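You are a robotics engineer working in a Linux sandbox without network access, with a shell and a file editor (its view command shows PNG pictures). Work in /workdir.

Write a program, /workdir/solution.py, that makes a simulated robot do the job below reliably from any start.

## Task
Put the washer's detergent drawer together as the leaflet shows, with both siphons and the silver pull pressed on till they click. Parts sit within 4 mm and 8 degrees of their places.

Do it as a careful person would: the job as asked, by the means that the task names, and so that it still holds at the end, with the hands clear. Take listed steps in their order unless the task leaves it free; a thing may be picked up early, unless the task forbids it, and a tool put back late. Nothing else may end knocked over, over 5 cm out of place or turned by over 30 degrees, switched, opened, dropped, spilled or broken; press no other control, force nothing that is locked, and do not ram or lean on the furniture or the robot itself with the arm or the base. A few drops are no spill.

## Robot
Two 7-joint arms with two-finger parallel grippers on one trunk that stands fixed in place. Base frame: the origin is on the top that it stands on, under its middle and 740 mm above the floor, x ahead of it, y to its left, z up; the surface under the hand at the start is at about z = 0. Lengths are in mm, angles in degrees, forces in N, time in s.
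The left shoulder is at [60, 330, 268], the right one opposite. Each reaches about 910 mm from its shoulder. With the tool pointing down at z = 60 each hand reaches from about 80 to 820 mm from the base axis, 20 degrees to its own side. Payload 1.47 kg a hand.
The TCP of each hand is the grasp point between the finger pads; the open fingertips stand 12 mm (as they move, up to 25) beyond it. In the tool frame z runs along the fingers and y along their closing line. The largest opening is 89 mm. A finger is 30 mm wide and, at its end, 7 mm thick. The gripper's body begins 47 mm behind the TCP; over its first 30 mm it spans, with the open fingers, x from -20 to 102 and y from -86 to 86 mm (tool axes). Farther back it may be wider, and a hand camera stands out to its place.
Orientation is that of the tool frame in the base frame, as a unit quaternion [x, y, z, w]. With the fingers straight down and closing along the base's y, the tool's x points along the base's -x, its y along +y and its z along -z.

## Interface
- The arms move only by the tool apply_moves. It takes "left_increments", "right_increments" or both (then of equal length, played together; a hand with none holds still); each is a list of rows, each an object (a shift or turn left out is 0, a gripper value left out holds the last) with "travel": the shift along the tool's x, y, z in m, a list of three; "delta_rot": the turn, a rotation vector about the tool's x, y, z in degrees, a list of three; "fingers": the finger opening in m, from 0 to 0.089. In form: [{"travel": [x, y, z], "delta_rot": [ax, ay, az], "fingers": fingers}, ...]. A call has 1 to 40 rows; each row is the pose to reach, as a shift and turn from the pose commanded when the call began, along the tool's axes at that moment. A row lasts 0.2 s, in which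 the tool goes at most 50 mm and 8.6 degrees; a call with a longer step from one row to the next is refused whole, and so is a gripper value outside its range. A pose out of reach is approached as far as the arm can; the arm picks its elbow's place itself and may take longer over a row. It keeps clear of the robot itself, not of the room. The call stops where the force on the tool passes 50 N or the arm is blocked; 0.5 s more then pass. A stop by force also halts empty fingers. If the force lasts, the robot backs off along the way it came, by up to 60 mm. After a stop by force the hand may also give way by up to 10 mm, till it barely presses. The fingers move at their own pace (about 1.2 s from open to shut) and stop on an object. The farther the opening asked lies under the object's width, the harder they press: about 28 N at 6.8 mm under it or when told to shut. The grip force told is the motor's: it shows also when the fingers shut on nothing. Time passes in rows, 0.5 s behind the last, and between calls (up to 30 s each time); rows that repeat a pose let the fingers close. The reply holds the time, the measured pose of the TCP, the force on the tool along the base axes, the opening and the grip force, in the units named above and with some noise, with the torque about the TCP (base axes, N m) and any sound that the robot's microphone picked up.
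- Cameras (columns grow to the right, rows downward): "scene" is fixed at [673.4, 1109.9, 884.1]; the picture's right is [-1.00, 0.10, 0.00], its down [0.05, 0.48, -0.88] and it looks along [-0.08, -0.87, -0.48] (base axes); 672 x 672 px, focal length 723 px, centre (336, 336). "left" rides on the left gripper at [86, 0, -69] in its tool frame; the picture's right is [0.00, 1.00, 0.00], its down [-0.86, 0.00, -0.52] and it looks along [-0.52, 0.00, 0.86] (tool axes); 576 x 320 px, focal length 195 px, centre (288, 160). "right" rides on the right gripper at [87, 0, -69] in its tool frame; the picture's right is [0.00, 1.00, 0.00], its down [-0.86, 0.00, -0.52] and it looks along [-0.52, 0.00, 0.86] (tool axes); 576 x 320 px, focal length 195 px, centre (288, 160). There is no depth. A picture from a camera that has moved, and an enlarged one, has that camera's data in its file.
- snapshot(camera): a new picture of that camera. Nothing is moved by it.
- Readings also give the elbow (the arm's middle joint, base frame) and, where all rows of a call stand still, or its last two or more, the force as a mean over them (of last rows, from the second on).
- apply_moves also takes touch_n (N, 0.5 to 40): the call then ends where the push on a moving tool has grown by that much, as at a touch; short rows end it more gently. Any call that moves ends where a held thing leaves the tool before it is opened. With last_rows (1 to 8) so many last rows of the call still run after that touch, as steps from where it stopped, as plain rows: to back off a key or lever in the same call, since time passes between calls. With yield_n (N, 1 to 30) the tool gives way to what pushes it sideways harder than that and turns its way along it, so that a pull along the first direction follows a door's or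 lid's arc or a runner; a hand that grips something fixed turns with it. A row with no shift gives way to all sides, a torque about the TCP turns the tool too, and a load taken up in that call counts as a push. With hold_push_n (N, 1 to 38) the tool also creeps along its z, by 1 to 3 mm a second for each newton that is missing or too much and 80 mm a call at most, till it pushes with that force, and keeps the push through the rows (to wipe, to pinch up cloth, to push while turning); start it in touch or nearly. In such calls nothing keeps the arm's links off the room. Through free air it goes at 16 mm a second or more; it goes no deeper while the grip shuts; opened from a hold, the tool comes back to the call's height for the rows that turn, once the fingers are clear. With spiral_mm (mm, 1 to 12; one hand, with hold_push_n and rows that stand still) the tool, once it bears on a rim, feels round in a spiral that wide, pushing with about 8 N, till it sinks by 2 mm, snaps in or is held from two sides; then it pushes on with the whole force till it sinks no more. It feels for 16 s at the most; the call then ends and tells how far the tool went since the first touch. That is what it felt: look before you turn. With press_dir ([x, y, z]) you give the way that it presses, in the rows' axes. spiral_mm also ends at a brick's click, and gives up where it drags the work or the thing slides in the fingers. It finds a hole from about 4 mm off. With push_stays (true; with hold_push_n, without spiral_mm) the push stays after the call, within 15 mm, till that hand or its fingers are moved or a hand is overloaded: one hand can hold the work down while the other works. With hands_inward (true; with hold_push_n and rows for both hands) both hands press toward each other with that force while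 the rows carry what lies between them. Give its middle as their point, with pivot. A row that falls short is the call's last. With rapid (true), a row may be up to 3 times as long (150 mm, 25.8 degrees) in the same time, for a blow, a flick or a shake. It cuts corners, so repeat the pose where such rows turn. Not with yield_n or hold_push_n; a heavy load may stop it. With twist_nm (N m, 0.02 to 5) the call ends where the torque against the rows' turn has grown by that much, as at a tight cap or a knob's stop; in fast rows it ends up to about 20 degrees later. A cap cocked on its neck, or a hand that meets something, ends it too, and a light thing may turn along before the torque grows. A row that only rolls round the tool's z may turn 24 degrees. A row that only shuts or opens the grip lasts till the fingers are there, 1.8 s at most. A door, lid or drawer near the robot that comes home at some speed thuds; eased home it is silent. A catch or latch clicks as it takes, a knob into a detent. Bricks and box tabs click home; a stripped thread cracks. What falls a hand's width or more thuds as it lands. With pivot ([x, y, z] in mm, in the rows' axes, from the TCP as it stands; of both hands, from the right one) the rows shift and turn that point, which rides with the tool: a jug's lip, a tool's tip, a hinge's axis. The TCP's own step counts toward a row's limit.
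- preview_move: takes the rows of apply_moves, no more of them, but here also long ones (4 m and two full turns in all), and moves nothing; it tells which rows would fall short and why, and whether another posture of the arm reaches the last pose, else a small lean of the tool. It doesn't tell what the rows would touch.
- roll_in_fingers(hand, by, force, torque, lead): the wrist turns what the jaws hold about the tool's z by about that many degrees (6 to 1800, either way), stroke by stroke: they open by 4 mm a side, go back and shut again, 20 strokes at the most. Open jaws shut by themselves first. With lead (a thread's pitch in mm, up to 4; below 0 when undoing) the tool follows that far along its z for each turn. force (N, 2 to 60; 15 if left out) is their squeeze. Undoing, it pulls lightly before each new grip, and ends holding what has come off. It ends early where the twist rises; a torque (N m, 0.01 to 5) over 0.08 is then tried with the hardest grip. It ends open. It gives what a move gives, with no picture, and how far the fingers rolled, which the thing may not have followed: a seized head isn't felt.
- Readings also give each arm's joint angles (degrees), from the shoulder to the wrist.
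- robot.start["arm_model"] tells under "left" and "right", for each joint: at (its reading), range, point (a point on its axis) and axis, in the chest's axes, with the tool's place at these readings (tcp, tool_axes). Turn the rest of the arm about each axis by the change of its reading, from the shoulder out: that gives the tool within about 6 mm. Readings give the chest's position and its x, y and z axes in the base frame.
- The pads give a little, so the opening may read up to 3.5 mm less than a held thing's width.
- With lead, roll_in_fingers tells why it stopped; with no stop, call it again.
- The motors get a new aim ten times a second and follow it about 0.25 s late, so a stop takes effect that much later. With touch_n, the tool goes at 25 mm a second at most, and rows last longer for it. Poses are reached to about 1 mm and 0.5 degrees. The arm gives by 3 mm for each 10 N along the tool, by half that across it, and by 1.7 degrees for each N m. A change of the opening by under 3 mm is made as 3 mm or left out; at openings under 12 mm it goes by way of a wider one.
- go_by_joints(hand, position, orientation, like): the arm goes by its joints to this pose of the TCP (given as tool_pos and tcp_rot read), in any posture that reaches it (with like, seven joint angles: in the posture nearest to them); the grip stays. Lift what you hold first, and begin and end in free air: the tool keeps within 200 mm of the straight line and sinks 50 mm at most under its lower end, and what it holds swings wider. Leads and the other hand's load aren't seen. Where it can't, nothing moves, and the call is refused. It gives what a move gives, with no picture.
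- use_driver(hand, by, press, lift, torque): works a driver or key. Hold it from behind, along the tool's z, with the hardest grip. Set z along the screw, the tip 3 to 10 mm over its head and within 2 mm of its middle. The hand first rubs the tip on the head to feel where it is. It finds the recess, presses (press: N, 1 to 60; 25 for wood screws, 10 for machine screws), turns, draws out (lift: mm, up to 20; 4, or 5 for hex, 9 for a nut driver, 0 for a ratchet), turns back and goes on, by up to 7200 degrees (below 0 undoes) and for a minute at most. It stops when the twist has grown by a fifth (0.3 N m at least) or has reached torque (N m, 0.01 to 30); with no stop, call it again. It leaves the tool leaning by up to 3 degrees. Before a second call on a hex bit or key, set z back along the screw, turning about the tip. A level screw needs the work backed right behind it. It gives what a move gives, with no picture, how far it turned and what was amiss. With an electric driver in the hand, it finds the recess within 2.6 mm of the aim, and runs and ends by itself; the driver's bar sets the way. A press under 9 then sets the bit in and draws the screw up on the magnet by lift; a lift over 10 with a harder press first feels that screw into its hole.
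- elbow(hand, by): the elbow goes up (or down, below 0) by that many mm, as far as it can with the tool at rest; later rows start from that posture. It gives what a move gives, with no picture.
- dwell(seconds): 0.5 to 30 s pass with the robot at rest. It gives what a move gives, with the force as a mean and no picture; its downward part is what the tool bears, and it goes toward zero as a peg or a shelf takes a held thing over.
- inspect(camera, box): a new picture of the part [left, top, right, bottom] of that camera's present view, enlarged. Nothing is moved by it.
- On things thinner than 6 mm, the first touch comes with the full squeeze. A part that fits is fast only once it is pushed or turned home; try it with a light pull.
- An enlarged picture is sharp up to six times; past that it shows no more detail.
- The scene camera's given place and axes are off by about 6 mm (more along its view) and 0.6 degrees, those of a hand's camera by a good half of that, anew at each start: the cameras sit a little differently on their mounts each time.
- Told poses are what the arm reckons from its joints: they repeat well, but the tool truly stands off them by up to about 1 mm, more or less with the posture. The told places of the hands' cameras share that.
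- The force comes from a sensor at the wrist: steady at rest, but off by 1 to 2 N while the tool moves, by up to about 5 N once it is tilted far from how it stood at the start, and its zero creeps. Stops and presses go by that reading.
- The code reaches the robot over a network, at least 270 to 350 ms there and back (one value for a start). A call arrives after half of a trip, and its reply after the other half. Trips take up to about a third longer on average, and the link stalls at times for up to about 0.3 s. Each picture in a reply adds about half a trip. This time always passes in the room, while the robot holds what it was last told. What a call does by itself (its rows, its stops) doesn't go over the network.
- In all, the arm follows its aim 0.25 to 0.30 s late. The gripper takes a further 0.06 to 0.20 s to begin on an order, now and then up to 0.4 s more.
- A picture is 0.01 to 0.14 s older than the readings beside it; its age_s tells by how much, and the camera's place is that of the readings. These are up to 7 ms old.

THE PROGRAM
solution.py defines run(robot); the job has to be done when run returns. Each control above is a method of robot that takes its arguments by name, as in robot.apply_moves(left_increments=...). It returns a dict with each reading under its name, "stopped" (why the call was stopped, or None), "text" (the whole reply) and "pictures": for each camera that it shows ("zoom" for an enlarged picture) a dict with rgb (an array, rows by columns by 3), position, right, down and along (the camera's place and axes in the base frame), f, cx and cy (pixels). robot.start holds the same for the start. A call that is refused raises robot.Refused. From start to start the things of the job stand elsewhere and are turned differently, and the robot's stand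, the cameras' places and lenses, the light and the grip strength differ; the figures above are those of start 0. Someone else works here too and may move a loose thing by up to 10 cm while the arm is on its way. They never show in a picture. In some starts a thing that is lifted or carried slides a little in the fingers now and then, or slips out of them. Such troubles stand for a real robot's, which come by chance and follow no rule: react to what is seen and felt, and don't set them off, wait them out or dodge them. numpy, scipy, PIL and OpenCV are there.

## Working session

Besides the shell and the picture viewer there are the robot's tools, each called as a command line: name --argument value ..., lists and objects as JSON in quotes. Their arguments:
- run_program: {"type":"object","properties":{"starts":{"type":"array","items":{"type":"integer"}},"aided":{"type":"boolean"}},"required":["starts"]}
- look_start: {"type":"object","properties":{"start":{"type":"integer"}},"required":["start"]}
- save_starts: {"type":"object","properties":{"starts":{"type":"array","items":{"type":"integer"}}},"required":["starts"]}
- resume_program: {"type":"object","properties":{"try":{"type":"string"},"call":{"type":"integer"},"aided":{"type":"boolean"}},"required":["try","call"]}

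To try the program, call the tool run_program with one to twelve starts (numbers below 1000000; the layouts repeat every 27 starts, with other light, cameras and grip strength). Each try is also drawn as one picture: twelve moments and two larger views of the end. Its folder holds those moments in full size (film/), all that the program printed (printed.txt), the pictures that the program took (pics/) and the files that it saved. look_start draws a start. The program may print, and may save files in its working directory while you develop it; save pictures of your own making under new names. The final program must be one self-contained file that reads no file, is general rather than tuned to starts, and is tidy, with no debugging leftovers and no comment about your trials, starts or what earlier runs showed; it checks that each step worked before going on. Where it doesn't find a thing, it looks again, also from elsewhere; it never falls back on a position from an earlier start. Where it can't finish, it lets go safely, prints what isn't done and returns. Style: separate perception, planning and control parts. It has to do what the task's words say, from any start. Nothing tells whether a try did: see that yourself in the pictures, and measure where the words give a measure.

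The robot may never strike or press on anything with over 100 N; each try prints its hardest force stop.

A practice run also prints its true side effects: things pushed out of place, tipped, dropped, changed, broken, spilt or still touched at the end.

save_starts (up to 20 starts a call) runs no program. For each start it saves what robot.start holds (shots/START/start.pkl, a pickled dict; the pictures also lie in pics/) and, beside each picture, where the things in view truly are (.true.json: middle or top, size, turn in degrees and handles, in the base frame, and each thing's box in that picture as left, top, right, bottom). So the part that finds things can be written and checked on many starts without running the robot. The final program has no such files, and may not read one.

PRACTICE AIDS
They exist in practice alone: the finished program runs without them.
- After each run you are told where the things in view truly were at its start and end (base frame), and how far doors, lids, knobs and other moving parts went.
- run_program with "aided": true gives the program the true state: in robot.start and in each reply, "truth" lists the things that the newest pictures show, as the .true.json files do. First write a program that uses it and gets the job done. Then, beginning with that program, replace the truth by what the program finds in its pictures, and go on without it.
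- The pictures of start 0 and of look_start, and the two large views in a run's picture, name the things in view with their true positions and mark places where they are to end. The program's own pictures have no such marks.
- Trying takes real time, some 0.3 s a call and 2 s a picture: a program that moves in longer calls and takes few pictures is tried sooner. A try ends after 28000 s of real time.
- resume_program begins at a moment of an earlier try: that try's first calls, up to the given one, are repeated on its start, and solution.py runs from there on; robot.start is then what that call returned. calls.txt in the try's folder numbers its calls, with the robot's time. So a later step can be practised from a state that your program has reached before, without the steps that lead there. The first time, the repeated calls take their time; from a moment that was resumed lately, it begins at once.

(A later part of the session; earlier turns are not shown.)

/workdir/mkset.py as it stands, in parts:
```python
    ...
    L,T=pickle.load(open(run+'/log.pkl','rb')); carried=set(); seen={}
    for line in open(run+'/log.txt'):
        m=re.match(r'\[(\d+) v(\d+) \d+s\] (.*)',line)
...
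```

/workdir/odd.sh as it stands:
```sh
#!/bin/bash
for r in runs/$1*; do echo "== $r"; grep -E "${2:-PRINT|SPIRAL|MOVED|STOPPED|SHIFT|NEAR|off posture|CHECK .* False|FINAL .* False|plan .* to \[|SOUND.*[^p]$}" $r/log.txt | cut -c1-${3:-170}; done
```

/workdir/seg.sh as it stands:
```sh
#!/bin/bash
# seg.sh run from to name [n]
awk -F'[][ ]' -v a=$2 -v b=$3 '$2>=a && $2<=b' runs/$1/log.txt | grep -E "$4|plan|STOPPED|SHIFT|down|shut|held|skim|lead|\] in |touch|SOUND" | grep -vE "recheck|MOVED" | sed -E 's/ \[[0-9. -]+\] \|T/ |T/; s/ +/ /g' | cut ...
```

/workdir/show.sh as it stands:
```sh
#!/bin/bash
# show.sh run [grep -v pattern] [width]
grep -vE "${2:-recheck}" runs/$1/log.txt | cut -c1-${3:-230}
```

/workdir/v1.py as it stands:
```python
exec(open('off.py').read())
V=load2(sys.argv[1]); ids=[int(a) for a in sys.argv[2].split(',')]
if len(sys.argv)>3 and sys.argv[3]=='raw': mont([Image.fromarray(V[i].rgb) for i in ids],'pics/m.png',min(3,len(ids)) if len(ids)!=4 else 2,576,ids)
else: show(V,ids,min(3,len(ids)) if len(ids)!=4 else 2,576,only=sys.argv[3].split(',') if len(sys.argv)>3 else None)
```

```bash
cd /workdir && ./odd.sh 021 | head -120; ./show.sh 021_start47 | tail -30
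```

```text
== runs/021_start11
[25 v8 76s] off posture [ -4.4 1.2 20.4 129.7 -1.6 48.4 -163. ] [ -31.97 1.73 48.21 129.59 -2.74 48.6 -162. ]
[63 v23 183s] off posture [ 29.1 1.4 -6.8 134. 1. 43.7 -8.2] [ 53.2 1.71 -30.78 133.9 2.03 43.76 -9. ]
[81 v33 207s] off posture [ 28.9 1.6 -6.4 134.1 0.8 43.5 -8.2] [ 51.12 1.65 -28.78 134.18 1.9 43.46 -9. ]
[511 v173 974s] FINAL slotted cover False 0.76 [1.14 3.86 3.22]
[519 v178 985s] MOVED shell 0.28 422.00 |T d=[-0.3 -0. 1.9] tilt 0/0 dyaw -0.1
[550 v192 1056s] PRINT The drawer is put together.
[550 v192 1056s] PRINT TRUE worst 1.3 mm silver pull, 1 deg; off: [] real 1559s
== runs/021_start12
[407 v139 760s] off posture [ 80.7 1. -48.4 130.7 2.3 48.2 30.8] [ 97.14 1.72 -64.92 130.78 3.35 48.1 30. ]
[509 v171 938s] PRINT The drawer is put together.
[509 v171 938s] PRINT TRUE worst 2.7 mm silver pull, 2 deg; off: [] real 1479s
== runs/021_start14
[193 v78 414s] MOVED release catch 0.25 110.50 |T d=[0.4 0.5 3. ] tilt 2/0 dyaw 0.6
[275 v105 561s] MOVED teal flap 0.28 73.50 |T d=[0.8 1.1 4.5] tilt 1/0 dyaw 0.8
[344 v131 680s] MOVED shell 0.32 765.00 |T d=[-0.4 1.6 3.4] tilt 0/0 dyaw 0.8
[485 v177 942s] SHIFT detergent drawer leaflet [230.00 2.00 133.00] [232.00 5.00 133.00]
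[489 v179 946s] NEAR LEAFLET apply_moves right 11.59 [ 30.3 65.5 6.1 37.1 0.5 73.8 -57. ]
[577 v199 1101s] SHIFT detergent drawer shell [542.00 91.00 24.00] [541.00 91.00 20.00]
[580 v201 1101s] CHECK silver pull False [0.00 -0.00 0.00]
[614 v212 1159s] SHIFT detergent drawer shell [545.00 90.00 25.00] [544.00 90.00 20.00]
[616 v213 1159s] CHECK silver pull False [1.84 -0.38 7.48]
[645 v227 1206s] PRINT The silver pull: the front panel has moved.
[657 v235 1222s] PRINT The silver pull: the front panel has moved.
[685 v245 1272s] SPIRAL 0.78 stopped in row 2 (left hand): it sank and bears again, or is held from two sides; the commanded pose is now the measured one [-0.88 0.27 -0.7
[714 v252 1317s] PRINT The drawer is put together.
[714 v252 1317s] PRINT TRUE worst 2.4 mm silver pull, 2 deg; off: [] real 1869s
== runs/021_start16
[440 v148 853s] PRINT The silver pull: it is no longer there.
[464 v157 891s] PRINT The silver pull: the front panel has moved.
[481 v165 920s] PRINT The silver pull: the front panel has moved.
[525 v182 1000s] PRINT The drawer is put together.
[525 v182 1000s] PRINT TRUE worst 1.5 mm blue siphon, 2 deg; off: [] real 1547s
== runs/021_start29
[227 v80 507s] NEAR LEAFLET go_by_joints left 13.92 [-3.1 50.3 -2. 56.9 8. 86.5 23.9]
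[514 v184 1013s] NEAR LEAFLET go_by_joints right 9.77 [ 3.8 69.4 10.5 27. 4.2 89.6 67.7]
[526 v189 1037s] PRINT The silver pull: the other hand can't take it over.
[617 v217 1243s] PRINT The drawer is put together.
[617 v217 1243s] PRINT TRUE worst 2.6 mm silver pull, 2 deg; off: [] real 1786s
== runs/021_start33
[362 v126 704s] PRINT The gel cup: the arm finds no way there.
[463 v160 883s] MOVED shell 0.31 614.50 |T d=[-1.1 0. 0.3] tilt 0/0 dyaw 0.3
[475 v166 935s] PRINT The silver pull: it is no longer there.
[564 v190 1139s] PRINT The drawer is put together.
[564 v190 1139s] PRINT TRUE worst 1.3 mm gel cup, 2 deg; off: [] real 1757s
== runs/021_start36
[31 v11 87s] NEAR LEAFLET go_by_joints right 13.82 [ 10.9 30.4 -17.6 86.1 9.8 65.1 -98.8]
[94 v39 230s] NEAR LEAFLET go_by_joints right 10.85 [ 6.6 24.4 -1.6 98.4 48.8 90.7 102. ]
[191 v61 412s] CHECK blue siphon False [0.43 -0.00 0.00]
[356 v121 764s] NEAR LEAFLET go_by_joints right 5.12 [ 8.5 41.1 -23.9 77.3 20.5 79.6 11.6]
[431 v150 885s] off posture [ 25.9 2.4 0.2 135. -0.5 43.2 -63.5] [ 6.74 2.49 19.32 134.98 -1.48 43.25 -63. ]
[547 v187 1084s] CHECK silver pull False [0.51 3.26 0.55]
[579 v201 1142s] PRINT The drawer is put together.
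[579 v201 1142s] PRINT TRUE worst 2.6 mm silver pull, 2 deg; off: [] real 1739s
== runs/021_start44
[101 v43 266s] MOVED blue siphon 0.22 97.50 |T d=[ 0.1 -0.4 -0.3] tilt 87/87 dyaw 0.2
[101 v43 266s] MOVED silver pull 0.31 149.00 |T d=[-1.4 -0.5 0.3] tilt 58/55 dyaw -0.2
[399 v139 799s] off posture [ 12.9 -1. 3.3 139.3 0.2 41.4 77.7] [ 28.14 -1.03 -12.02 139.26 -0.25 41.44 78. ]
[535 v183 1073s] PRINT The drawer is put together.
[535 v183 1073s] PRINT TRUE worst 2.4 mm silver pull, 2 deg; off: [] real 1634s
== runs/021_start46
[1 v1 2s] NEAR LEAFLET apply_moves left 4.76 [-32.1 -32.4 16. 125.2 8.5 86.2 160.9]
[124 v43 290s] off posture [ 19.3 -1.9 -24.3 136.3 -1.9 46. 26.1] [ 37.19 -2.27 -42.26 136.2 -2.92 46.15 27. ]
[133 v48 299s] MOVED shell 0.30 624.00 |T d=[-1. 0.4 -0.5] tilt 0/0 dyaw 0.3
[539 v179 1079s] PRINT The drawer is put together.
[539 v179 1079s] PRINT TRUE worst 3.2 mm silver pull, 2 deg; off: [] real 1684s
== runs/021_start47
[130 v47 312s] PRINT Stopped: the left camera doesn't show the shell well.
[131 v47 317s] PRINT Not fitted: pink siphon, blue siphon, release catch, orange flap, teal flap, dark sieve, slotted cover, gel cup, front panel, silver pull.
[131 v47 317s] PRINT TRUE worst 499.8 mm silver pull, 89 deg; off: [pink siphon blue siphon release catch orange flap teal flap dark sieve slotted cover gel cup front pan
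[19 v7 38s] find insert board 550 0.38 [1.37 1.35 1.34 1.29] |T d=[-506.6 -28.6 -0. ] tilt 0/0 dyaw -174.4
[19 v7 38s] find panel board 550 0.31 [1.09 1.07 0.90 0.90] |T d=[505.7 30.5 -0.2] tilt 0/0 dyaw -4.6
[33 v13 64s] find panel board 550 0.31 [1.16 1.15 1.12 0.95] |T d=[505.9 30.6 -0.5] tilt 0/0 dyaw -4.6
[33 v13 64s] find shell 550 0.32 [1.59 1.18 1.01 0.98] |T d=[-4.6 1. -1.8] tilt 0/0 dyaw -0.3
[47 v19 102s] find shell 550 0.33 [1.70 1.69 1.27 1.08] |T d=[-4.5 0.9 -2.4] tilt 0/0 dyaw -0.3
[47 v19 102s] find leaflet 550 0.60 [2.18 1.75 1.71 1.70] |T d=[-4.7 3.4 0.9] tilt 0/0 dyaw -0.0
[58 v23 154s] calibrate right [0.53 0.58 0.65 0.62] [-0.7 -3.26 6.09 -0.29 -0.12 -0.13] |T d=[ 0.5 0.5 -2.4] tilt 0/0 dyaw -0.3
[84 v33 210s] calibrate left [0.64 0.67 0.69 0.00] [ 1.96 -4.43 2.05 0.34 0.19 -0.07] |T d=[-0.4 -0.2 -2.4] tilt 0/0 dyaw -0.1
[91 v35 223s] find shell 200 0.57 [2.03 1.94 1.34 1.23] |T d=[ 0.3 1.2 -0.8] tilt 0/0 dyaw -0.3
[103 v39 250s] calibrate left [0.60 0.67 0.69 0.00] [ 2.05 -3.38 1.03 0.42 0.21 -0.08] |T d=[-0.4 -0.2 -0.8] tilt 0/0 dyaw -0.0
[110 v41 264s] find shell 200 0.59 [2.05 2.04 1.25 1.14] |T d=[ 0.5 1.1 -1. ] tilt 0/0 dyaw -0.2
[123 v45 298s] calibrate left [0.66 0.67 0.00 0.72] [ 2.31 -3.62 0.5 0.44 0.07 0.18] |T d=[-0.6 -0.3 -0.9] tilt 0/0 dyaw -0.4
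[130 v47 312s] find shell 200 0.58 [2.04 2.02 1.33 1.23] |T d=[ 0.6 1.4 -1.2] tilt 0/0 dyaw -0.2
[130 v47 312s] PRINT Stopped: the left camera doesn't show the shell well.
[131 v47 317s] PRINT Not fitted: pink siphon, blue siphon, release catch, orange flap, teal flap, dark sieve, slotted cover, gel cup, front panel, silver pull.
[131 v47 317s] PRINT TRUE worst 499.8 mm silver pull, 89 deg; off: [pink siphon blue siphon release catch orange flap teal flap dark sieve slotted cover gel cup front panel silver pull] real 609s
[131 v47 317s] END real 609s
```

```bash
cd /workdir && python v1.py 021_start47 30,31,32,33,39,44 shell; ./seg.sh 021_start14 520 714 "silver|follow|press|CHECK|PRINT|find" 150 190
```

```text
[520 v187 999s] CHECK front panel True [0.91 0.25 1.44]
[520 v187 999s] CHECKPOINT silver pull real 1553s
[528 v190 1011s] find silver pull 38 0.61 |T d=[-0.1 -1.4 3.3] tilt 2/0 dyaw -0.0
[530 v192 1011s] plan right to seat cost 5.5 grip 0.4 w32 pick tilt 14 camup True open 48 c1.5 | place tilt 15 open 48 drop 0 c2.6
[534 v193 1021s] glance silver pull 0.74 |T d=[-0.8 -1.3 3.9] tilt 2/0 dyaw -0.3
[536 v193 1026s] down [-0.09 -0.14 -0.68 -0.1 -0.09 -0.16]
[537 v193 1028s] shut 31.90 [ 0.2 1.4 -0.3]
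[539 v194 1030s] held 0.73 31.90 |T d=[-2.9 -1.8 1.3] tilt 3/0 dyaw 0.4
[542 v195 1035s] held 0.73 31.90 |T d=[-1.5 -3.2 1. ] tilt 1/3 dyaw 0.5
[543 v196 1035s] follow shell 0.77 |T d=[ 0.2 -3.9 3.8] tilt 0/0 dyaw 0.7
[543 v196 1035s] follow front panel 0.51 |T d=[ 0.2 -2.3 4.3] tilt 1/1 dyaw 0.5
[546 v197 1040s] held 0.79 31.90 |T d=[-0.3 -4.1 -1. ] tilt 2/2 dyaw 0.6
[547 v198 1040s] follow shell 0.74 |T d=[ 0.2 -3.7 3.7] tilt 0/0 dyaw 0.7
[547 v198 1040s] follow front panel 0.54 |T d=[ 0.2 -2. 4.2] tilt 1/1 dyaw 0.6
[554 v198 1057s] lead 16.07 False [ 0. 1.6 -0.5] [ -0.12 -0.74 -16.07 0.03 0.1 0.33]
[555 v198 1061s] in 3.29 True [0.1 1.4 0.3] [-0.27 -0.29 -3.29 -0.39 0.03 0.24]
[563 v199 1076s] glance silver pull 0.56 |T d=[-1. -2.4 2. ] tilt 2/7 dyaw 1.8
[565 v199 1082s] touch 2.57 [-0.3 -0.1 0.3]
[566 v199 1083s] press 2.47 [-0.4 -0.7 3.2]
[567 v199 1085s] press 2.47 [-2.2 0.1 7.4]
[568 v199 1086s] press 2.37 [-3.7 0.8 10.1]
[569 v199 1088s] press 2.27 [-5.6 1.5 14.1]
[570 v199 1089s] press 2.17 [-5.9 2.5 16.9]
[571 v199 1091s] press 2.27 [-6.2 2.3 20.1]
[572 v199 1092s] press 2.27 [-5.9 2.3 22.4]
[573 v199 1094s] press 2.27 [-6.8 2.8 26.1]
[574 v199 1095s] press 2.27 [-6.6 2.8 28.4]
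[575 v199 1096s] press 2.17 [-8.1 3.6 32.3]
[576 v199 1098s] press 2.17 [-7.8 3.8 34.4]
[577 v199 1099s] press 1.97 [-8.2 3.9 35.7]
[577 v199 1101s] SHIFT detergent drawer shell [542.00 91.00 24.00] [541.00 91.00 20.00]
[579 v200 1101s] follow shell 0.54 |T d=[-1.7 -0.6 3.7] tilt 0/0 dyaw 0.3
[579 v200 1101s] follow front panel 0.71 |T d=[-0.2 0.6 4. ] tilt 1/2 dyaw 0.0
[580 v201 1101s] glance silver pull 0.40 |T d=[ 0.2 -1.7 1.9] tilt 2/7 dyaw 0.7
[580 v201 1101s] CHECK silver pull False [0.00 -0.00 0.00]
[587 v204 1110s] find silver pull 38 0.66 |T d=[0.5 0.3 3.7] tilt 9/7 dyaw -0.3
[595 v209 1125s] find shell 130 0.51 |T d=[0.7 0.1 3.7] tilt 0/0 dyaw -0.1
[600 v212 1133s] glance silver pull 0.66 |T d=[-0.3 -0.2 5.5] tilt 9/7 dyaw -0.3
[602 v212 1139s] touch 4.29 [-0.2 -0.1 1.3]
[603 v212 1141s] press 4.29 [-0.6 0. 3.3]
[604 v212 1142s] press 4.29 [-0.4 0.1 6.2]
[605 v212 1144s] press 3.99 [-1.9 0.6 9.8]
[606 v212 1145s] press 3.89 [-4.6 1.5 14.3]
[607 v212 1147s] press 3.79 [-4. 1.7 16.4]
[608 v212 1148s] press 3.59 [-3.7 1.5 19.6]
[609 v212 1150s] press 3.49 [-3.8 1.8 21.7]
[610 v212 1151s] press 3.49 [-4.4 2.1 24.3]
[611 v212 1153s] press 3.60 [-5.5 3.1 28.4]
[612 v212 1154s] press 3.60 [-5.2 2.1 30.2]
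[613 v212 1156s] press 3.50 [-6.1 2.7 32.6]
[614 v212 1157s] press 3.50 [-5.7 2.6 34.9]
[614 v212 1159s] SHIFT detergent drawer shell [545.00 90.00 25.00] [544.00 90.00 20.00]
[616 v213 1159s] follow shell 0.56 |T d=[ 0.2 -0.1 3.6] tilt 0/0 dyaw 0.0
[616 v213 1159s] follow front panel 0.06 |T d=[3.7 0.5 3.8] tilt 1/0 dyaw -0.2
[616 v213 1159s] CHECK silver pull False [1.84 -0.38 7.48]
[623 v216 1169s] find silver pull 38 0.64 |T d=[ 0.3 -0.4 4. ] tilt 7/7 dyaw -0.2
[631 v221 1184s] find shell 130 0.52 |T d=[0.2 0.4 3.5] tilt 0/0 dyaw 0.2
[633 v223 1184s] plan left to seat cost 4.4 grip 0.1 w32 pick tilt 7 camup False open 48 c1.5 | place tilt 1 open 48 drop 0 c2.7
[636 v224 1193s] glance silver pull 0.60 |T d=[ 0.4 -1.2 4.1] tilt 7/7 dyaw 0.1
[638 v224 1199s] down [ 0.6 0.08 -0.09 -0.01 0.12 -0.03]
[639 v224 1201s] shut 31.90 [-0.5 -0.4 0.2]
[641 v225 1203s] held 0.74 31.90 |T d=[ 0.4 -1.4 4.9] tilt 7/7 dyaw 0.1
[644 v226 1206s] held 0.70 31.90 |T d=[ 0.7 -0.3 4.2] tilt 2/2 dyaw -0.0
[645 v227 1206s] follow shell 0.53 |T d=[ 0.2 -0.2 3.4] tilt 0/0 dyaw 0.1
[645 v227 1206s] follow front panel 0.03 |T d=[3.6 0.4 3.7] tilt 1/0 dyaw -0.1
[645 v227 1206s] PRINT The silver pull: the front panel has moved.
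[651 v230 1215s] find shell 130 0.49 |T d=[1.3 0.9 3.2] tilt 0/0 dyaw -0.1
[654 v233 1215s] held 0.63 31.90 |T d=[2.6 1.8 4.1] tilt 30/30 dyaw -0.3
[656 v234 1222s] held 0.72 31.90 |T d=[ 0.5 -0.2 4.3] tilt 2/3 dyaw 0.3
[657 v235 1222s] follow shell 0.51 |T d=[0.3 0.5 3.2] tilt 0/0 dyaw -0.3
[657 v235 1222s] follow front panel 0.03 |T d=[3.7 0.3 3.6] tilt 1/0 dyaw -0.5
[657 v235 1222s] PRINT The silver pull: the front panel has moved.
[663 v238 1231s] find shell 130 0.49 |T d=[1.1 0.5 2.9] tilt 0/0 dyaw -0.1
[666 v241 1231s] held 0.63 31.90 |T d=[3. 1.1 3.6] tilt 30/30 dyaw -0.3
[668 v242 1238s] held 0.78 31.90 |T d=[ 0.7 -0.4 4.5] tilt 1/2 dyaw -0.4
[669 v243 1238s] follow shell 0.52 |T d=[0.2 0.3 2.9] tilt 0/0 dyaw -0.1
[669 v243 1238s] follow front panel 0.49 |T d=[1.5 0.5 3.4] tilt 1/0 dyaw -0.8
[675 v244 1249s] held 0.71 31.90 |T d=[ 1. -0.2 4.7] tilt 1/2 dyaw 0.0
[676 v245 1249s] follow shell 0.50 |T d=[-0. 0.5 2.9] tilt 0/0 dyaw -0.2
[676 v245 1249s] follow front panel 0.58 |T d=[1. 0.7 3.3] tilt 1/0 dyaw -0.9
[683 v245 1266s] lead 16.78 False [-0.7 -0.4 -0.1] [ -0.68 0.44 -16.78 0.23 0.32 0.62]
[684 v245 1269s] in 10.38 True [-0.6 -0.5 -0.2] [ -1.18 0.54 -10.38 0.23 0.32 0.62]
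[685 v245 1272s] SOUND heard snap
[685 v245 1272s] SPIRAL 0.78 stopped in row 2 (left hand): it sank and bears again, or is held from two sides; the commanded pose is now the measured one [-0.88 0.27 -0.78 0.22 0.32 0.3 ]
[690 v246 1279s] glance silver pull 0.71 |T d=[-0.3 -0. 5.5] tilt 1/2 dyaw 0.1
[692 v246 1285s] touch -2.75 [-0.7 -0.2 0.3]
[693 v246 1287s] press -2.85 [-3.1 0.4 4.7]
[694 v246 1288s] press -3.05 [-3.5 0.7 7.1]
[695 v246 1290s] press -3.05 [-3.7 0.4 8.3]
[696 v246 1291s] press -2.95 [-4.6 0.7 9.6]
[697 v246 1292s] press -2.95 [-3.2 0.4 11.2]
[698 v246 1294s] press -2.95 [-3.2 0.3 11.4]
[699 v246 1295s] press -2.95 [-3.8 0.8 12.6]
[701 v247 1297s] follow shell 0.55 |T d=[0.6 0.2 2.9] tilt 0/0 dyaw 0.3
[701 v247 1297s] follow front panel 0.58 |T d=[0.2 0.2 3.4] tilt 1/2 dyaw -0.1
[702 v248 1297s] glance silver pull 0.70 |T d=[ 0.5 -0.1 4. ] tilt 1/2 dyaw -0.1
[702 v248 1297s] CHECK silver pull True [0.13 0.80 0.43]
[713 v252 1312s] find shell 20 0.56 |T d=[0.4 0.5 3.1] tilt 0/0 dyaw 0.2
[713 v252 1312s] FINAL silver pull True 0.71 [0.89 -0.81 0.87]
[714 v252 1317s] PRINT The drawer is put together.
[714 v252 1317s] PRINT TRUE worst 2.4 mm silver pull, 2 deg; off: [] real 1869s
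```

View /workdir/pics/m.png

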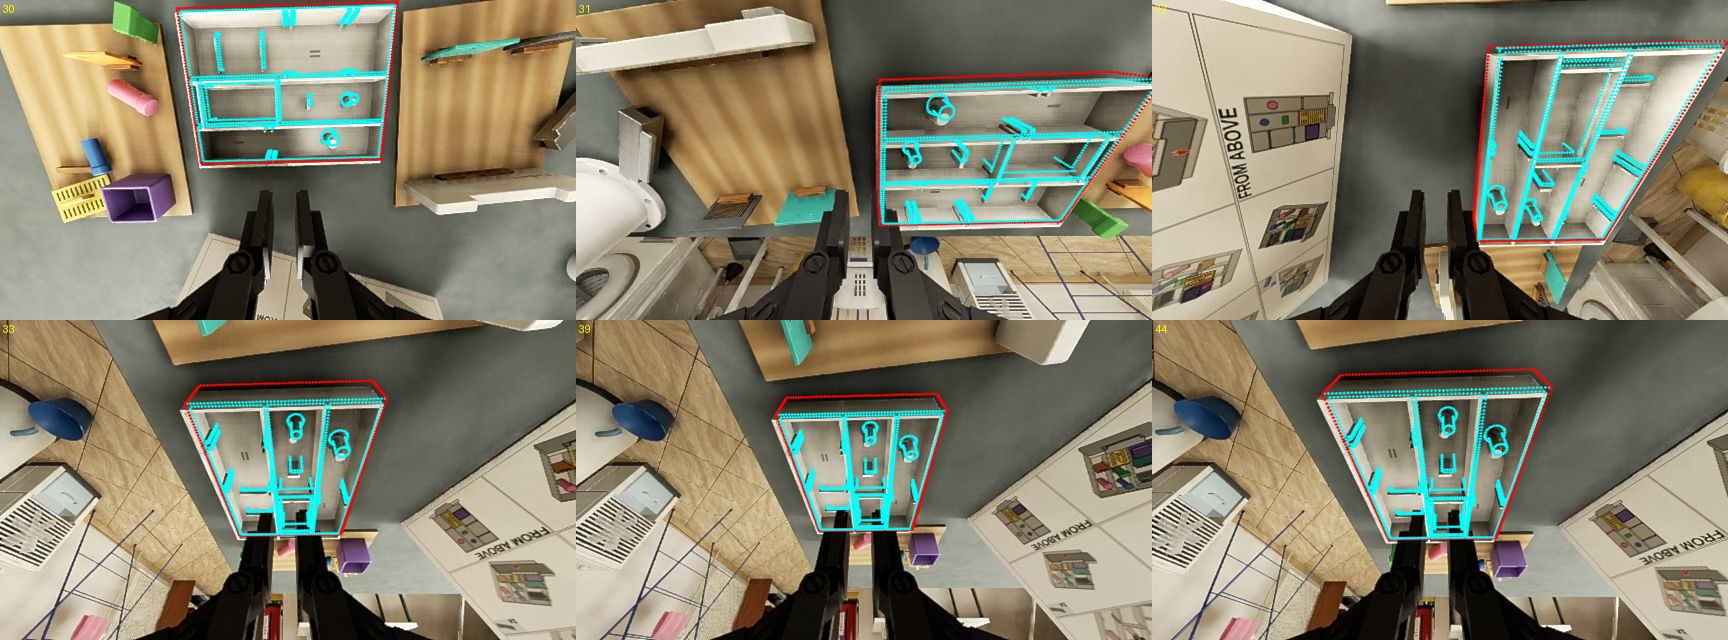

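```bash
cd /workdir && grep -E "calibrate" runs/02[01]*/log.txt runs/019*/log.txt runs/018*/log.txt | sed -E 's/runs\///; s/\/log.txt//; s/ +/ /g' | cut -c1-170; head -12 runs/021_start14/log.txt | cut -c1-170
```

```text
021_start11:[33 v11 92s] calibrate right [0.56 0.64 0.60 0.61] [ 0.28 -3.37 -1.86 -0.58 0.36 -0.04] |T d=[-0.5 -0.4 1.9] tilt 0/0 dyaw 0.1
021_start11:[52 v18 134s] calibrate left [0.44 0.53 0.49 0.52] [ 1.67 1.66 -2.54 -0.38 0.05 -0.37] |T d=[-1.2 0. 1.8] tilt 0/0 dyaw 0.2
021_start12:[44 v17 120s] calibrate right [0.61 0.76 0.74 0.67] [ 2.11 4.03 1.03 -0.08 0.15 -0.27] |T d=[0.2 0.6 2.1] tilt 0/0 dyaw -0.2
021_start12:[62 v24 158s] calibrate left [0.60 0.69 0.69 0.68] [ 0.49 0.67 -11.24 0.08 -0.35 0.09] |T d=[-1.2 -0.2 2. ] tilt 0/0 dyaw -0.4
021_start14:[57 v23 154s] calibrate right [0.60 0.70 0.60 0.61] [ 3.1 4.25 0.29 0.22 0.23 -0.52] |T d=[-0.7 -0.5 3.1] tilt 0/0 dyaw 0.0
021_start14:[76 v30 195s] calibrate left [0.45 0.53 0.57 0.54] [ 3.53 4.58 -2.36 -0.33 -0.09 -0.54] |T d=[ 0.5 -0.3 3.1] tilt 0/0 dyaw -0.3
021_start16:[32 v11 92s] calibrate right [0.55 0.66 0.61 0.66] [ 2.97 -1.43 -0.32 -0.13 0.22 0.15] |T d=[0.3 0.5 0.2] tilt 0/0 dyaw 0.1
021_start16:[50 v18 129s] calibrate left [0.71 0.78 0.73 0.80] [-0.32 -1.95 -4.24 0.14 0.22 0.18] |T d=[0.1 0.1 0.2] tilt 0/0 dyaw 0.1
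021_start29:[57 v23 153s] calibrate right [0.55 0.65 0.62 0.00] [ 3.04 -1.93 1.78 0.12 0.23 0.4 ] |T d=[-1. -1.4 1.6] tilt 0/0 dyaw -0.7
021_start29:[73 v29 188s] calibrate right [0.43 0.61 0.00 0.48] [ 3.84 -0.87 2.55 0.24 0.11 -0.3 ] |T d=[-1.4 -0.3 -0.7] tilt 0/0 dyaw 0.0
021_start29:[89 v35 225s] calibrate right [0.56 0.64 0.64 0.64] [ 2.24 -2.3 2.98 0.07 0.41 -0.02] |T d=[-1.6 -1.1 0.1] tilt 0/0 dyaw -0.1
021_start29:[107 v42 259s] calibrate left [0.60 0.71 0.65 0.73] [-0.82 0.36 -3.48 0.1 -0.43 -0.15] |T d=[-0.7 0. 0.1] tilt 0/0 dyaw -0.2
021_start33:[28 v11 80s] calibrate right [0.70 0.75 0.76 0.76] [ 1.37 -2.5 -1.3 0.17 0.27 0.44] |T d=[-0.7 0.6 0.2] tilt 0/0 dyaw 0.2
021_start33:[46 v18 118s] calibrate left [0.57 0.63 0.60 0.66] [ 2.51 -0.93 -0.18 -0.5 -0.02 -0.15] |T d=[0.5 1. 0.3] tilt 0/0 dyaw 0.3
021_start36:[30 v11 83s] calibrate right [0.60 0.62 0.63 0.67] [ 0.31 1.78 -2.59 -0.28 -0.06 -0.11] |T d=[1.1 0. 0.1] tilt 0/0 dyaw 0.3
021_start36:[47 v18 116s] calibrate left [0.62 0.57 0.71 0.67] [ 2.73 2.07 5.45 -0.22 0.23 -0.1 ] |T d=[-1.2 -1.8 0.1] tilt 0/0 dyaw 0.2
021_start44:[59 v23 160s] calibrate right [0.54 0.63 0.60 0.65] [-1.32 -0.38 -5.3 -0.27 -0.25 -0.07] |T d=[-2. -1. -0.4] tilt 0/0 dyaw 0.3
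021_start44:[77 v30 201s] calibrate left [0.62 0.62 0.69 0.70] [-1.57 -1.34 9.45 -0.12 -0.06 -0.09] |T d=[-1. -0.5 -0.4] tilt 0/0 dyaw 0.2
021_start46:[28 v11 74s] calibrate right [0.54 0.61 0.55 0.56] [-2.85 1.26 -2.2 -0.38 -0.05 0.11] |T d=[ 0.2 -1.1 -0.7] tilt 0/0 dyaw 0.2
021_start46:[46 v18 110s] calibrate left [0.63 0.66 0.67 0.67] [ 1.65 1.6 0.23 -0.46 -0.32 0.14] |T d=[-0.5 0.4 -0.7] tilt 0/0 dyaw 0.3
021_start47:[58 v23 154s] calibrate right [0.53 0.58 0.65 0.62] [-0.7 -3.26 6.09 -0.29 -0.12 -0.13] |T d=[ 0.5 0.5 -2.4] tilt 0/0 dyaw -0.3
021_start47:[84 v33 210s] calibrate left [0.64 0.67 0.69 0.00] [ 1.96 -4.43 2.05 0.34 0.19 -0.07] |T d=[-0.4 -0.2 -2.4] tilt 0/0 dyaw -0.1
021_start47:[103 v39 250s] calibrate left [0.60 0.67 0.69 0.00] [ 2.05 -3.38 1.03 0.42 0.21 -0.08] |T d=[-0.4 -0.2 -0.8] tilt 0/0 dyaw -0.0
021_start47:[123 v45 298s] calibrate left [0.66 0.67 0.00 0.72] [ 2.31 -3.62 0.5 0.44 0.07 0.18] |T d=[-0.6 -0.3 -0.9] tilt 0/0 dyaw -0.4
019_start10:[29 v11 77s] calibrate right [0.60 0.71 0.63 0.65] [-0.39 0.86 -1.37 0.21 0.19 -0.24] |T d=[-0.5 -0.4 -0.2] tilt 0/0 dyaw 0.6
019_start10:[47 v18 114s] calibrate left [0.54 0.63 0.62 0.62] [-4.16 0.83 -5.71 0.01 -0.04 -0.42] |T d=[-1.7 -0.9 -0.2] tilt 0/0 dyaw 0.5
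019_start11:[33 v11 91s] calibrate right [0.55 0.64 0.60 0.61] [ 0.39 -3.34 -1.68 -0.55 0.34 0.07] |T d=[-0.6 -0.3 1.6] tilt 0/0 dyaw 0.0
019_start11:[53 v18 133s] calibrate left [0.43 0.53 0.49 0.52] [ 1.58 1.44 -2.27 -0.38 0.06 -0.36] |T d=[-1.1 -0. 1.4] tilt 0/0 dyaw 0.2
019_start11:[71 v24 174s] calibrate left [0.39 0.48 0.50 0.48] [ 1.67 1.09 -2.61 -0.33 -0.12 -0.01] |T d=[0.4 0.2 0.9] tilt 0/0 dyaw -0.2
019_start11:[90 v30 218s] calibrate left [0.44 0.54 0.54 0.55] [ 1.24 1.15 -1.85 -0.37 0.11 -0.31] |T d=[-1.2 -0.1 1.1] tilt 0/0 dyaw 0.2
019_start24:[30 v11 80s] calibrate right [0.67 0.69 0.67 0.74] [ 1.33 2.9 -2.78 0.46 0.11 -0.26] |T d=[0.9 0.4 0.8] tilt 0/0 dyaw 0.1
019_start24:[48 v18 115s] calibrate left [0.63 0.67 0.73 0.66] [-3.13 0.46 -0.64 0.43 0.22 -0.02] |T d=[-0.2 -0.1 0.2] tilt 0/0 dyaw 0.2
019_start4:[29 v11 84s] calibrate right [0.54 0.66 0.60 0.61] [-1.12 0.44 5.1 -0. 0.01 -0.09] |T d=[-0.6 -1.6 -1.1] tilt 0/0 dyaw -0.0
019_start4:[47 v18 118s] calibrate left [0.71 0.80 0.77 0.78] [ 1.23 -1.76 -3.79 0.02 -0.13 0.1 ] |T d=[-0.3 0.4 -1.1] tilt 0/0 dyaw 0.3
019_start5:[31 v11 83s] calibrate right [0.43 0.59 0.57 0.59] [ 0.54 -0.34 1.06 0.49 -0.09 -0.08] |T d=[ 1.1 -0.2 0. ] tilt 0/0 dyaw 0.2
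019_start5:[46 v17 122s] calibrate right [0.46 0.53 0.47 0.52] [-0.21 -0.66 1.02 0.6 -0.02 0.14] |T d=[0.5 0.3 0.8] tilt 0/0 dyaw -0.0
019_start5:[63 v24 154s] calibrate left [0.52 0.63 0.68 0.56] [ 1.89 -1.62 -0.74 -0.21 -0.31 -0.55] |T d=[-1.1 0.3 0.4] tilt 0/0 dyaw -0.0
019_start7:[32 v11 88s] calibrate right [0.67 0.71 0.73 0.72] [-2.96 0.89 -3.4 -0.17 0.57 0.11] |T d=[ 1.4 -0.1 1.1] tilt 0/0 dyaw 0.3
019_start7:[49 v18 121s] calibrate left [0.72 0.78 0.78 0.84] [ 0.77 -0.46 7.11 -0.29 -0.01 0.44] |T d=[-0. 0.2 0.8] tilt 0/0 dyaw 0.1
018_start13:[31 v11 87s] calibrate right [0.62 0.68 0.67 0.65] [ 1.43 0.25 2.75 -0.26 0.06 -0. ] |T d=[-0.1 1.2 1.2] tilt 0/0 dyaw 0.3
018_start13:[49 v18 121s] calibrate left [0.70 0.76 0.71 0.79] [ 0.59 -0.86 6.03 -0.16 -0. 0.19] |T d=[-0. 0.3 1.1] tilt 0/0 dyaw 0.0
018_start17:[30 v11 88s] calibrate right [0.69 0.72 0.75 0.70] [-1.4 -0.9 -1.33 0.04 0.01 -0.09] |T d=[ 0.7 -0.3 -0.1] tilt 0/0 dyaw 0.3
018_start17:[47 v18 126s] calibrate left [0.53 0.60 0.63 0.62] [ 2.67 -3.92 -0.98 -0.55 -0.16 0.22] |T d=[ 0.1 -1.1 -0.1] tilt 0/0 dyaw 0.2
018_start19:[29 v11 84s] calibrate right [0.61 0.64 0.58 0.63] [ 1.29 2.77 5.23 0.25 -0.61 -0.18] |T d=[-0.3 0.3 0.2] tilt 0/0 dyaw 0.3
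018_start19:[47 v18 120s] calibrate left [0.65 0.51 0.55 0.60] [ 0.35 1.6 4.75 -0.75 -0.11 0.06] |T d=[1.7 1.6 0.2] tilt 0/0 dyaw 0.3
018_start20:[44 v17 117s] calibrate right [0.56 0.69 0.68 0.63] [ 0.32 3.33 -0.22 -0.35 0.25 0.3 ] |T d=[-0.7 -1.5 -0.4] tilt 0/0 dyaw -0.3
018_start20:[70 v27 169s] calibrate left [0.72 0.73 0.71 0.70] [-0.91 -2.78 -1.78 0.12 -0.47 0.39] |T d=[-0.8 0.5 -0.2] tilt 0/0 dyaw -0.4
018_start24:[30 v11 80s] calibrate right [0.70 0.69 0.68 0.73] [ 1.6 2.25 -1.87 0.49 0.07 -0.37] |T d=[ 0.9 0.5 -0. ] tilt 0/0 dyaw 0.2
018_start6:[30 v11 82s] calibrate right [0.50 0.62 0.60 0.59] [-2.57 3.89 2.23 0.57 -0.4 -0.16] |T d=[ 0.4 0.3 -0.6] tilt 0/0 dyaw 0.1
018_start6:[47 v18 116s] calibrate left [0.53 0.61 0.66 0.64] [-2.9 0.68 -3.42 0.52 0.23 -0.5 ] |T d=[ 0.6 -0.6 -0.7] tilt 0/0 dyaw 0.4
018_start8:[29 v11 78s] calibrate right [0.60 0.67 0.62 0.64] [-0.93 1.53 -1.65 -0. 0.01 -0.19] |T d=[-1.3 -0.5 0.5] tilt 0/0 dyaw -0.3
018_start8:[47 v18 116s] calibrate left [0.48 0.57 0.60 0.57] [ 3.25 0.8 -3.53 -0.61 -0.2 -0.22] |T d=[-0.2 0.3 0.4] tilt 0/0 dyaw -0.1
018_start9:[30 v11 85s] calibrate right [0.68 0.74 0.69 0.77] [-0.49 -3.13 -1.86 -0.2 0.04 -0.06] |T d=[ 0.1 -0.1 -0.6] tilt 0/0 dyaw 0.3
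018_start9:[47 v18 118s] calibrate left [0.57 0.59 0.64 0.67] [ 0.39 0.75 -0.13 0.06 -0.25 0.02] |T d=[-0.1 -0.5 -0.6] tilt 0/0 dyaw 0.2
[19 v7 38s] find insert board 550 0.38 [1.52 1.52 1.46 1.31] |T d=[ 19.4 -517. 0.2] tilt 0/0 dyaw 3.5
[19 v7 38s] find panel board 550 0.33 [1.29 1.29 1.10 0.97] |T d=[-11.8 523.6 -0.2] tilt 0/0 dyaw 177.1
[33 v13 65s] find panel board 550 0.34 [1.34 1.34 1.33 1.14] |T d=[-11.2 523.6 -0.3] tilt 0/0 dyaw 176.9
[33 v13 65s] find shell 550 0.35 [1.69 1.20 1.06 0.83] |T d=[2.4 3.8 2.3] tilt 0/0 dyaw -0.2
[47 v19 103s] find shell 550 0.38 [1.84 1.79 1.12 1.10] |T d=[2.3 3.4 3.5] tilt 0/0 dyaw -0.4
[47 v19 103s] find leaflet 550 0.51 [1.88 1.33 1.27 1.26] |T d=[ 4. 4.3 -0.2] tilt 0/0 dyaw 0.1
[57 v23 154s] calibrate right [0.60 0.70 0.60 0.61] [ 3.1 4.25 0.29 0.22 0.23 -0.52] |T d=[-0.7 -0.5 3.1] tilt 0/0 dyaw 0.0
[76 v30 195s] calibrate left [0.45 0.53 0.57 0.54] [ 3.53 4.58 -2.36 -0.33 -0.09 -0.54] |T d=[ 0.5 -0.3 3.1] tilt 0/0 dyaw -0.3
[82 v33 204s] boards [[0.36 0.28] [0.36 0.43]]
[82 v33 204s] find leaflet 30 0.49 [1.83 1.72 1.41 0.84] |T d=[-2.4 0.6 -0.4] tilt 0/0 dyaw 0.1
[82 v33 204s] recheck insert board 0.54 1237.00 |T d=[0.4 0.5 0.7] tilt 0/0 dyaw -0.1
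[82 v33 204s] recheck panel board 0.59 1769.00 |T d=[ 0.9 -1.7 0.7] tilt 0/0 dyaw 0.2
```

```bash
cd /workdir && ./seg.sh 021_start16 395 525 "silver|follow|CHECK|PRINT|find|panel" 150 190; echo; ./seg.sh 021_start29 505 580 "silver|follow|CHECK|PRINT|find|panel|meeting|set down" 150 190;  echo; ./seg.sh 021_start33 340 380 "cup|follow|CHECK|PRINT|find|panel|meeting|set down|refused" 150 190
```

```text
[396 v133 779s] down [-0.62 -0.07 0.38 -0.16 -0. -0.16]
[397 v133 781s] shut 14.10 [ 0.4 0.2 -0.2]
[399 v134 783s] held 0.70 14.10 |T d=[0.9 0.9 0.1] tilt 0/1 dyaw -0.1
[403 v135 790s] held 0.71 14.10 |T d=[-0.3 0.8 1.6] tilt 0/1 dyaw 0.2
[404 v136 790s] follow shell 0.73 |T d=[0.2 1.1 0. ] tilt 0/0 dyaw -0.2
[407 v137 796s] held 0.75 14.10 |T d=[0.2 0.9 1.9] tilt 0/0 dyaw -0.4
[408 v138 796s] follow shell 0.64 |T d=[0.3 1.3 0.1] tilt 0/0 dyaw -0.2
[415 v139 809s] held 0.76 14.10 |T d=[-0.3 0.1 1.7] tilt 0/1 dyaw -0.2
[416 v140 809s] follow shell 0.65 |T d=[0.4 1.2 0.2] tilt 0/0 dyaw -0.2
[421 v140 821s] lead 13.66 False [ 0.9 0.3 -1. ] [ -0.03 0.08 -13.66 0.05 -0.31 -0.02]
[422 v140 825s] in 1.06 False [0.5 0.6 2. ] [-0.13 0.18 -1.06 0.05 -0.31 -0.02]
[425 v141 828s] follow shell 0.71 |T d=[-0. 1.2 0.2] tilt 0/0 dyaw -0.4
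[426 v142 828s] glance front panel 0.62 |T d=[0.6 0.4 0.9] tilt 1/0 dyaw -0.4
[426 v142 828s] CHECK front panel True [0.13 0.68 0.89]
[426 v142 828s] CHECKPOINT silver pull real 1375s
[434 v145 840s] find silver pull 38 0.74 |T d=[-0.5 0.9 -1. ] tilt 0/0 dyaw -0.4
[436 v147 840s] plan right to seat cost 4.0 grip 0.0 w32 pick tilt 0 camup True open 48 c1.3 | place tilt 1 open 48 drop 0 c2.6
[440 v148 853s] glance silver pull 0.19 |T d=[52.9 4.7 -1. ] tilt 0/0 dyaw -2.3
[440 v148 853s] PRINT The silver pull: it is no longer there.
[450 v151 870s] find silver pull 38 0.77 |T d=[0.9 0.6 0.5] tilt 2/0 dyaw -0.5
[452 v153 870s] plan right to seat cost 4.7 grip 0.8 w32 pick tilt 2 camup False open 48 c1.2 | place tilt 1 open 48 drop 0 c2.7
[456 v154 880s] glance silver pull 0.73 |T d=[0.4 0.2 0.7] tilt 2/0 dyaw -0.8
[457 v154 884s] down [-0.68 -0.35 0.28 -0.08 0.36 -0.16]
[458 v154 885s] shut 31.80 [ 0.7 0.2 -0.4]
[460 v155 887s] held 0.62 31.80 |T d=[0.4 0.2 0.2] tilt 3/0 dyaw 0.1
[463 v156 891s] held 0.74 31.80 |T d=[0.9 0.8 1.1] tilt 1/2 dyaw 0.5
[464 v157 891s] follow shell 0.69 |T d=[-0.2 1.3 0.2] tilt 0/0 dyaw -0.5
[464 v157 891s] follow front panel 0.37 |T d=[-0.4 0.5 0.9] tilt 1/0 dyaw -0.6
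[464 v157 891s] PRINT The silver pull: the front panel has moved.
[473 v160 908s] find shell 130 0.84 |T d=[-0.4 0.5 0.4] tilt 0/0 dyaw -0.4
[476 v163 908s] held 0.74 31.80 |T d=[-0.4 1.1 -0.5] tilt 0/3 dyaw -0.8
[480 v164 920s] held 0.73 31.80 |T d=[1. 1. 0.6] tilt 1/2 dyaw -0.5
[481 v165 920s] follow shell 0.71 |T d=[-0.1 1.3 0.4] tilt 0/0 dyaw -0.4
[481 v165 920s] follow front panel 0.39 |T d=[-0.4 0.6 1. ] tilt 1/0 dyaw -0.5
[481 v165 920s] PRINT The silver pull: the front panel has moved.
[488 v168 934s] find shell 130 0.83 |T d=[-0.2 0.3 0. ] tilt 0/0 dyaw -0.4
[491 v171 934s] held 0.74 31.80 |T d=[-0.2 0.6 -0.3] tilt 1/3 dyaw -0.4
[495 v172 946s] held 0.74 31.80 |T d=[ 0.3 -0. 1.4] tilt 1/2 dyaw 0.2
[496 v173 946s] follow shell 0.68 |T d=[-0.1 1.3 0.1] tilt 0/0 dyaw -0.5
[496 v173 946s] follow front panel 0.41 |T d=[0. 0.5 0.7] tilt 1/0 dyaw -0.6
[498 v174 949s] held 0.74 31.80 |T d=[0.8 0.6 0.8] tilt 1/2 dyaw 0.2
[499 v175 949s] follow shell 0.66 |T d=[-0.2 1.2 0.1] tilt 0/0 dyaw -0.4
[499 v175 949s] follow front panel 0.46 |T d=[-0.6 0.5 0.7] tilt 1/0 dyaw -0.7
[501 v175 955s] lead 16.56 False [ 0.8 0.3 -0.8] [ -0.16 -0.49 -16.56 -0.04 0.26 -0.12]
[502 v175 959s] in 1.81 True [1.3 0.4 0.2] [-0.45 -0.26 -1.81 -0.16 0.6 -0.13]
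[507 v176 967s] glance silver pull 0.79 |T d=[ 1.1 -0.2 1.5] tilt 2/2 dyaw 0.5
[509 v176 973s] touch 2.29 [ 0.3 -0.4 0.5]
[511 v176 976s] SOUND heard snap
[513 v177 978s] follow shell 0.64 |T d=[0.6 1.2 0.2] tilt 0/0 dyaw 0.6
[513 v177 978s] follow front panel 0.63 |T d=[0.3 0.3 0.8] tilt 1/2 dyaw 0.5
[514 v178 978s] glance silver pull 0.79 |T d=[0.5 0.3 0.7] tilt 3/2 dyaw 0.4
[514 v178 978s] CHECK silver pull True [0.26 0.06 2.02]
[524 v182 995s] find shell 20 0.79 |T d=[0.7 0.4 0.1] tilt 0/0 dyaw 0.6
[524 v182 995s] FINAL front panel True 0.73 [1.80 -0.45 1.00]
[524 v182 995s] FINAL silver pull True 0.79 [0.40 0.28 1.60]
[525 v182 1000s] PRINT The drawer is put together.
[525 v182 1000s] PRINT TRUE worst 1.5 mm blue siphon, 2 deg; off: [] real 1547s

[508 v182 996s] find silver pull 170 0.62 |T d=[-2.3 -0.2 -1.8] tilt 93/90 dyaw 0.5
[515 v185 1013s] find silver pull 38 0.75 |T d=[-1.6 -0.8 0.2] tilt 91/90 dyaw -0.2
[517 v187 1013s] plan right PASS cost 27.1 grip 1.1 w22 pick tilt 1 open 38 c1.4 skims False
[521 v188 1027s] glance silver pull 0.73 |T d=[-0.7 -1.1 0.6] tilt 91/90 dyaw -0.0
[523 v188 1033s] down [ 0.23 -0.47 0.76 0.12 -0.05 0.25]
[524 v188 1035s] shut 21.90 [ 1.1 -0.8 0.9]
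[526 v189 1037s] held 0.69 21.90 |T d=[-1.2 -1.6 0.6] tilt 91/90 dyaw -0.3
[526 v189 1037s] PRINT The silver pull: the other hand can't take it over.
[535 v192 1059s] find shell 130 0.74 |T d=[-0.6 0.6 0. ] tilt 0/0 dyaw -0.1
[538 v195 1059s] held 0.79 21.90 |T d=[-0.8 -0.3 1. ] tilt 90/89 dyaw -0.0
[542 v196 1074s] held 0.69 21.90 |T d=[-0.1 -1.3 1. ] tilt 90/90 dyaw 0.1
[545 v196 1084s] set down [ 0.3 -0.53 -1.43 0.15 -0.14 0.02] [ 0.8 -0.7 1.2]
[555 v199 1099s] find silver pull 38 0.77 |T d=[-0.8 -0.1 0.2] tilt 90/90 dyaw -0.4
[557 v201 1099s] plan right PASS cost 26.3 grip 1.0 w22 pick tilt 1 open 38 c0.8 skims False
[561 v202 1140s] glance silver pull 0.68 |T d=[-0.4 0.1 -0. ] tilt 89/90 dyaw -0.4
[563 v202 1146s] down [ 0.1 -0.04 -0.57 -0.01 0.37 -0.24]
[564 v202 1148s] shut 21.90 [ 1.1 -0.9 0.5]
[566 v203 1150s] held 0.72 21.90 |T d=[-1.8 0.3 0.6] tilt 89/90 dyaw -0.3
[566 v203 1150s] meeting [454.77 -14.25 132.23] [-0.24 0.71 -0.66] [-0.24 -0.71 -0.66] 80 0.00 24.42
[570 v204 1158s] held 0.68 21.60 |T d=[-1. -0. -0.3] tilt 49/49 dyaw -0.7
[574 v205 1164s] glance silver pull 0.82 |T d=[ 0.5 0.8 -0.1] tilt 49/49 dyaw -0.2
[577 v205 1170s] shut 80.10 [ 1.1 -1.7 -0.9]
[580 v206 1174s] held 0.81 80.10 |T d=[ 0.4 0.7 -0. ] tilt 49/49 dyaw -0.4

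[347 v122 678s] find gel cup 38 0.76 |T d=[0.8 0.6 0.7] tilt 0/0 dyaw 0.2
[349 v124 678s] plan left to seat cost 5.1 grip 0.1 w50 pick tilt 8 camup False open 66 c1.1 | place tilt 8 open 66 drop 0 c3.7
[353 v125 688s] glance gel cup 0.82 |T d=[0.6 1.3 0.9] tilt 0/0 dyaw 0.1
[355 v125 694s] down [-0.14 -0.29 -0.45 0.08 0.18 0.05]
[356 v125 696s] shut 50.00 [ 0.4 -0.1 0.2]
[358 v126 698s] held 0.68 50.00 |T d=[0.7 1.5 0.7] tilt 0/0 dyaw 0.1
[362 v126 704s] PRINT The gel cup: the arm finds no way there.
[364 v126 708s] refused it found no way there; nothing moved [105.1 14.7 -98.1 126.9 25.3 71.2 79.3] [ 42.06 -15.12 -51.59 126.32 4.97 80.92 60.89]
[364 v126 708s] refused it found no way there; nothing moved [105.1 14.7 -98.1 126.9 25.3 71.2 79.3] [ 73.58 -0.21 -74.84 126.61 15.13 76.06 70.09]
[375 v129 725s] find shell 130 0.81 |T d=[-1. 0.6 0.4] tilt 0/0 dyaw 0.3
[378 v132 725s] held 0.69 50.00 |T d=[-0. 0.2 -0.3] tilt 9/8 dyaw -0.2
```

```bash
cd /workdir && for r in runs/02[01]* runs/018*; do echo -n "$(basename $r): "; awk '/CHECKPOINT/{p=$5} /SOUND heard snap/{s=1;next} s&&/\] (press|in|SPIRAL|touch|lead) /{s=0; n=split($0,a,/[][]/); split(a[4],f," "); printf "%s %s %s N; ", p,$4,f[3]}' $r/log.txt; echo; done
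```

```text
020_start24: silver press 8.9 N; 
021_start11: pink press 19.9 N; blue press 20.3 N; silver press 9. N; 
021_start12: pink press 22. N; blue press 25. N; silver press 8. N; 
021_start14: pink press 30.4 N; blue press 21. N; silver SPIRAL -0.78 N; 
021_start16: pink press 11.3 N; blue press 14.5 N; silver press 6.7 N; 
021_start29: pink press 19.8 N; blue press 16.9 N; silver press 8.4 N; 
021_start33: pink press 25.7 N; blue press 14.6 N; silver press 11.3 N; 
021_start36: pink press 22.9 N; blue press 12.5 N; silver press 9.1 N; 
021_start44: pink press 17.6 N; blue press 14.6 N; silver press 9.4 N; 
021_start46: pink press 16.5 N; blue press 11.6 N; silver press 9.1 N; 
021_start47: 
018_start13: pink press 23.7 N; blue press 15.7 N; silver press 9.2 N; 
018_start17: pink press 16.3 N; blue press 18.5 N; silver press 10.1 N; 
018_start19: pink press 20.7 N; blue press 16.5 N; 
018_start20: pink press 26.7 N; blue press 13.9 N; 
018_start24: 
018_start6: pink press 27. N; blue press 26.3 N; silver press 8.9 N; 
018_start8: pink press 16.4 N; blue press 18.3 N; silver press 8.5 N; 
018_start9: pink press 23.3 N; blue press 25.9 N; silver press 8.6 N; 
```

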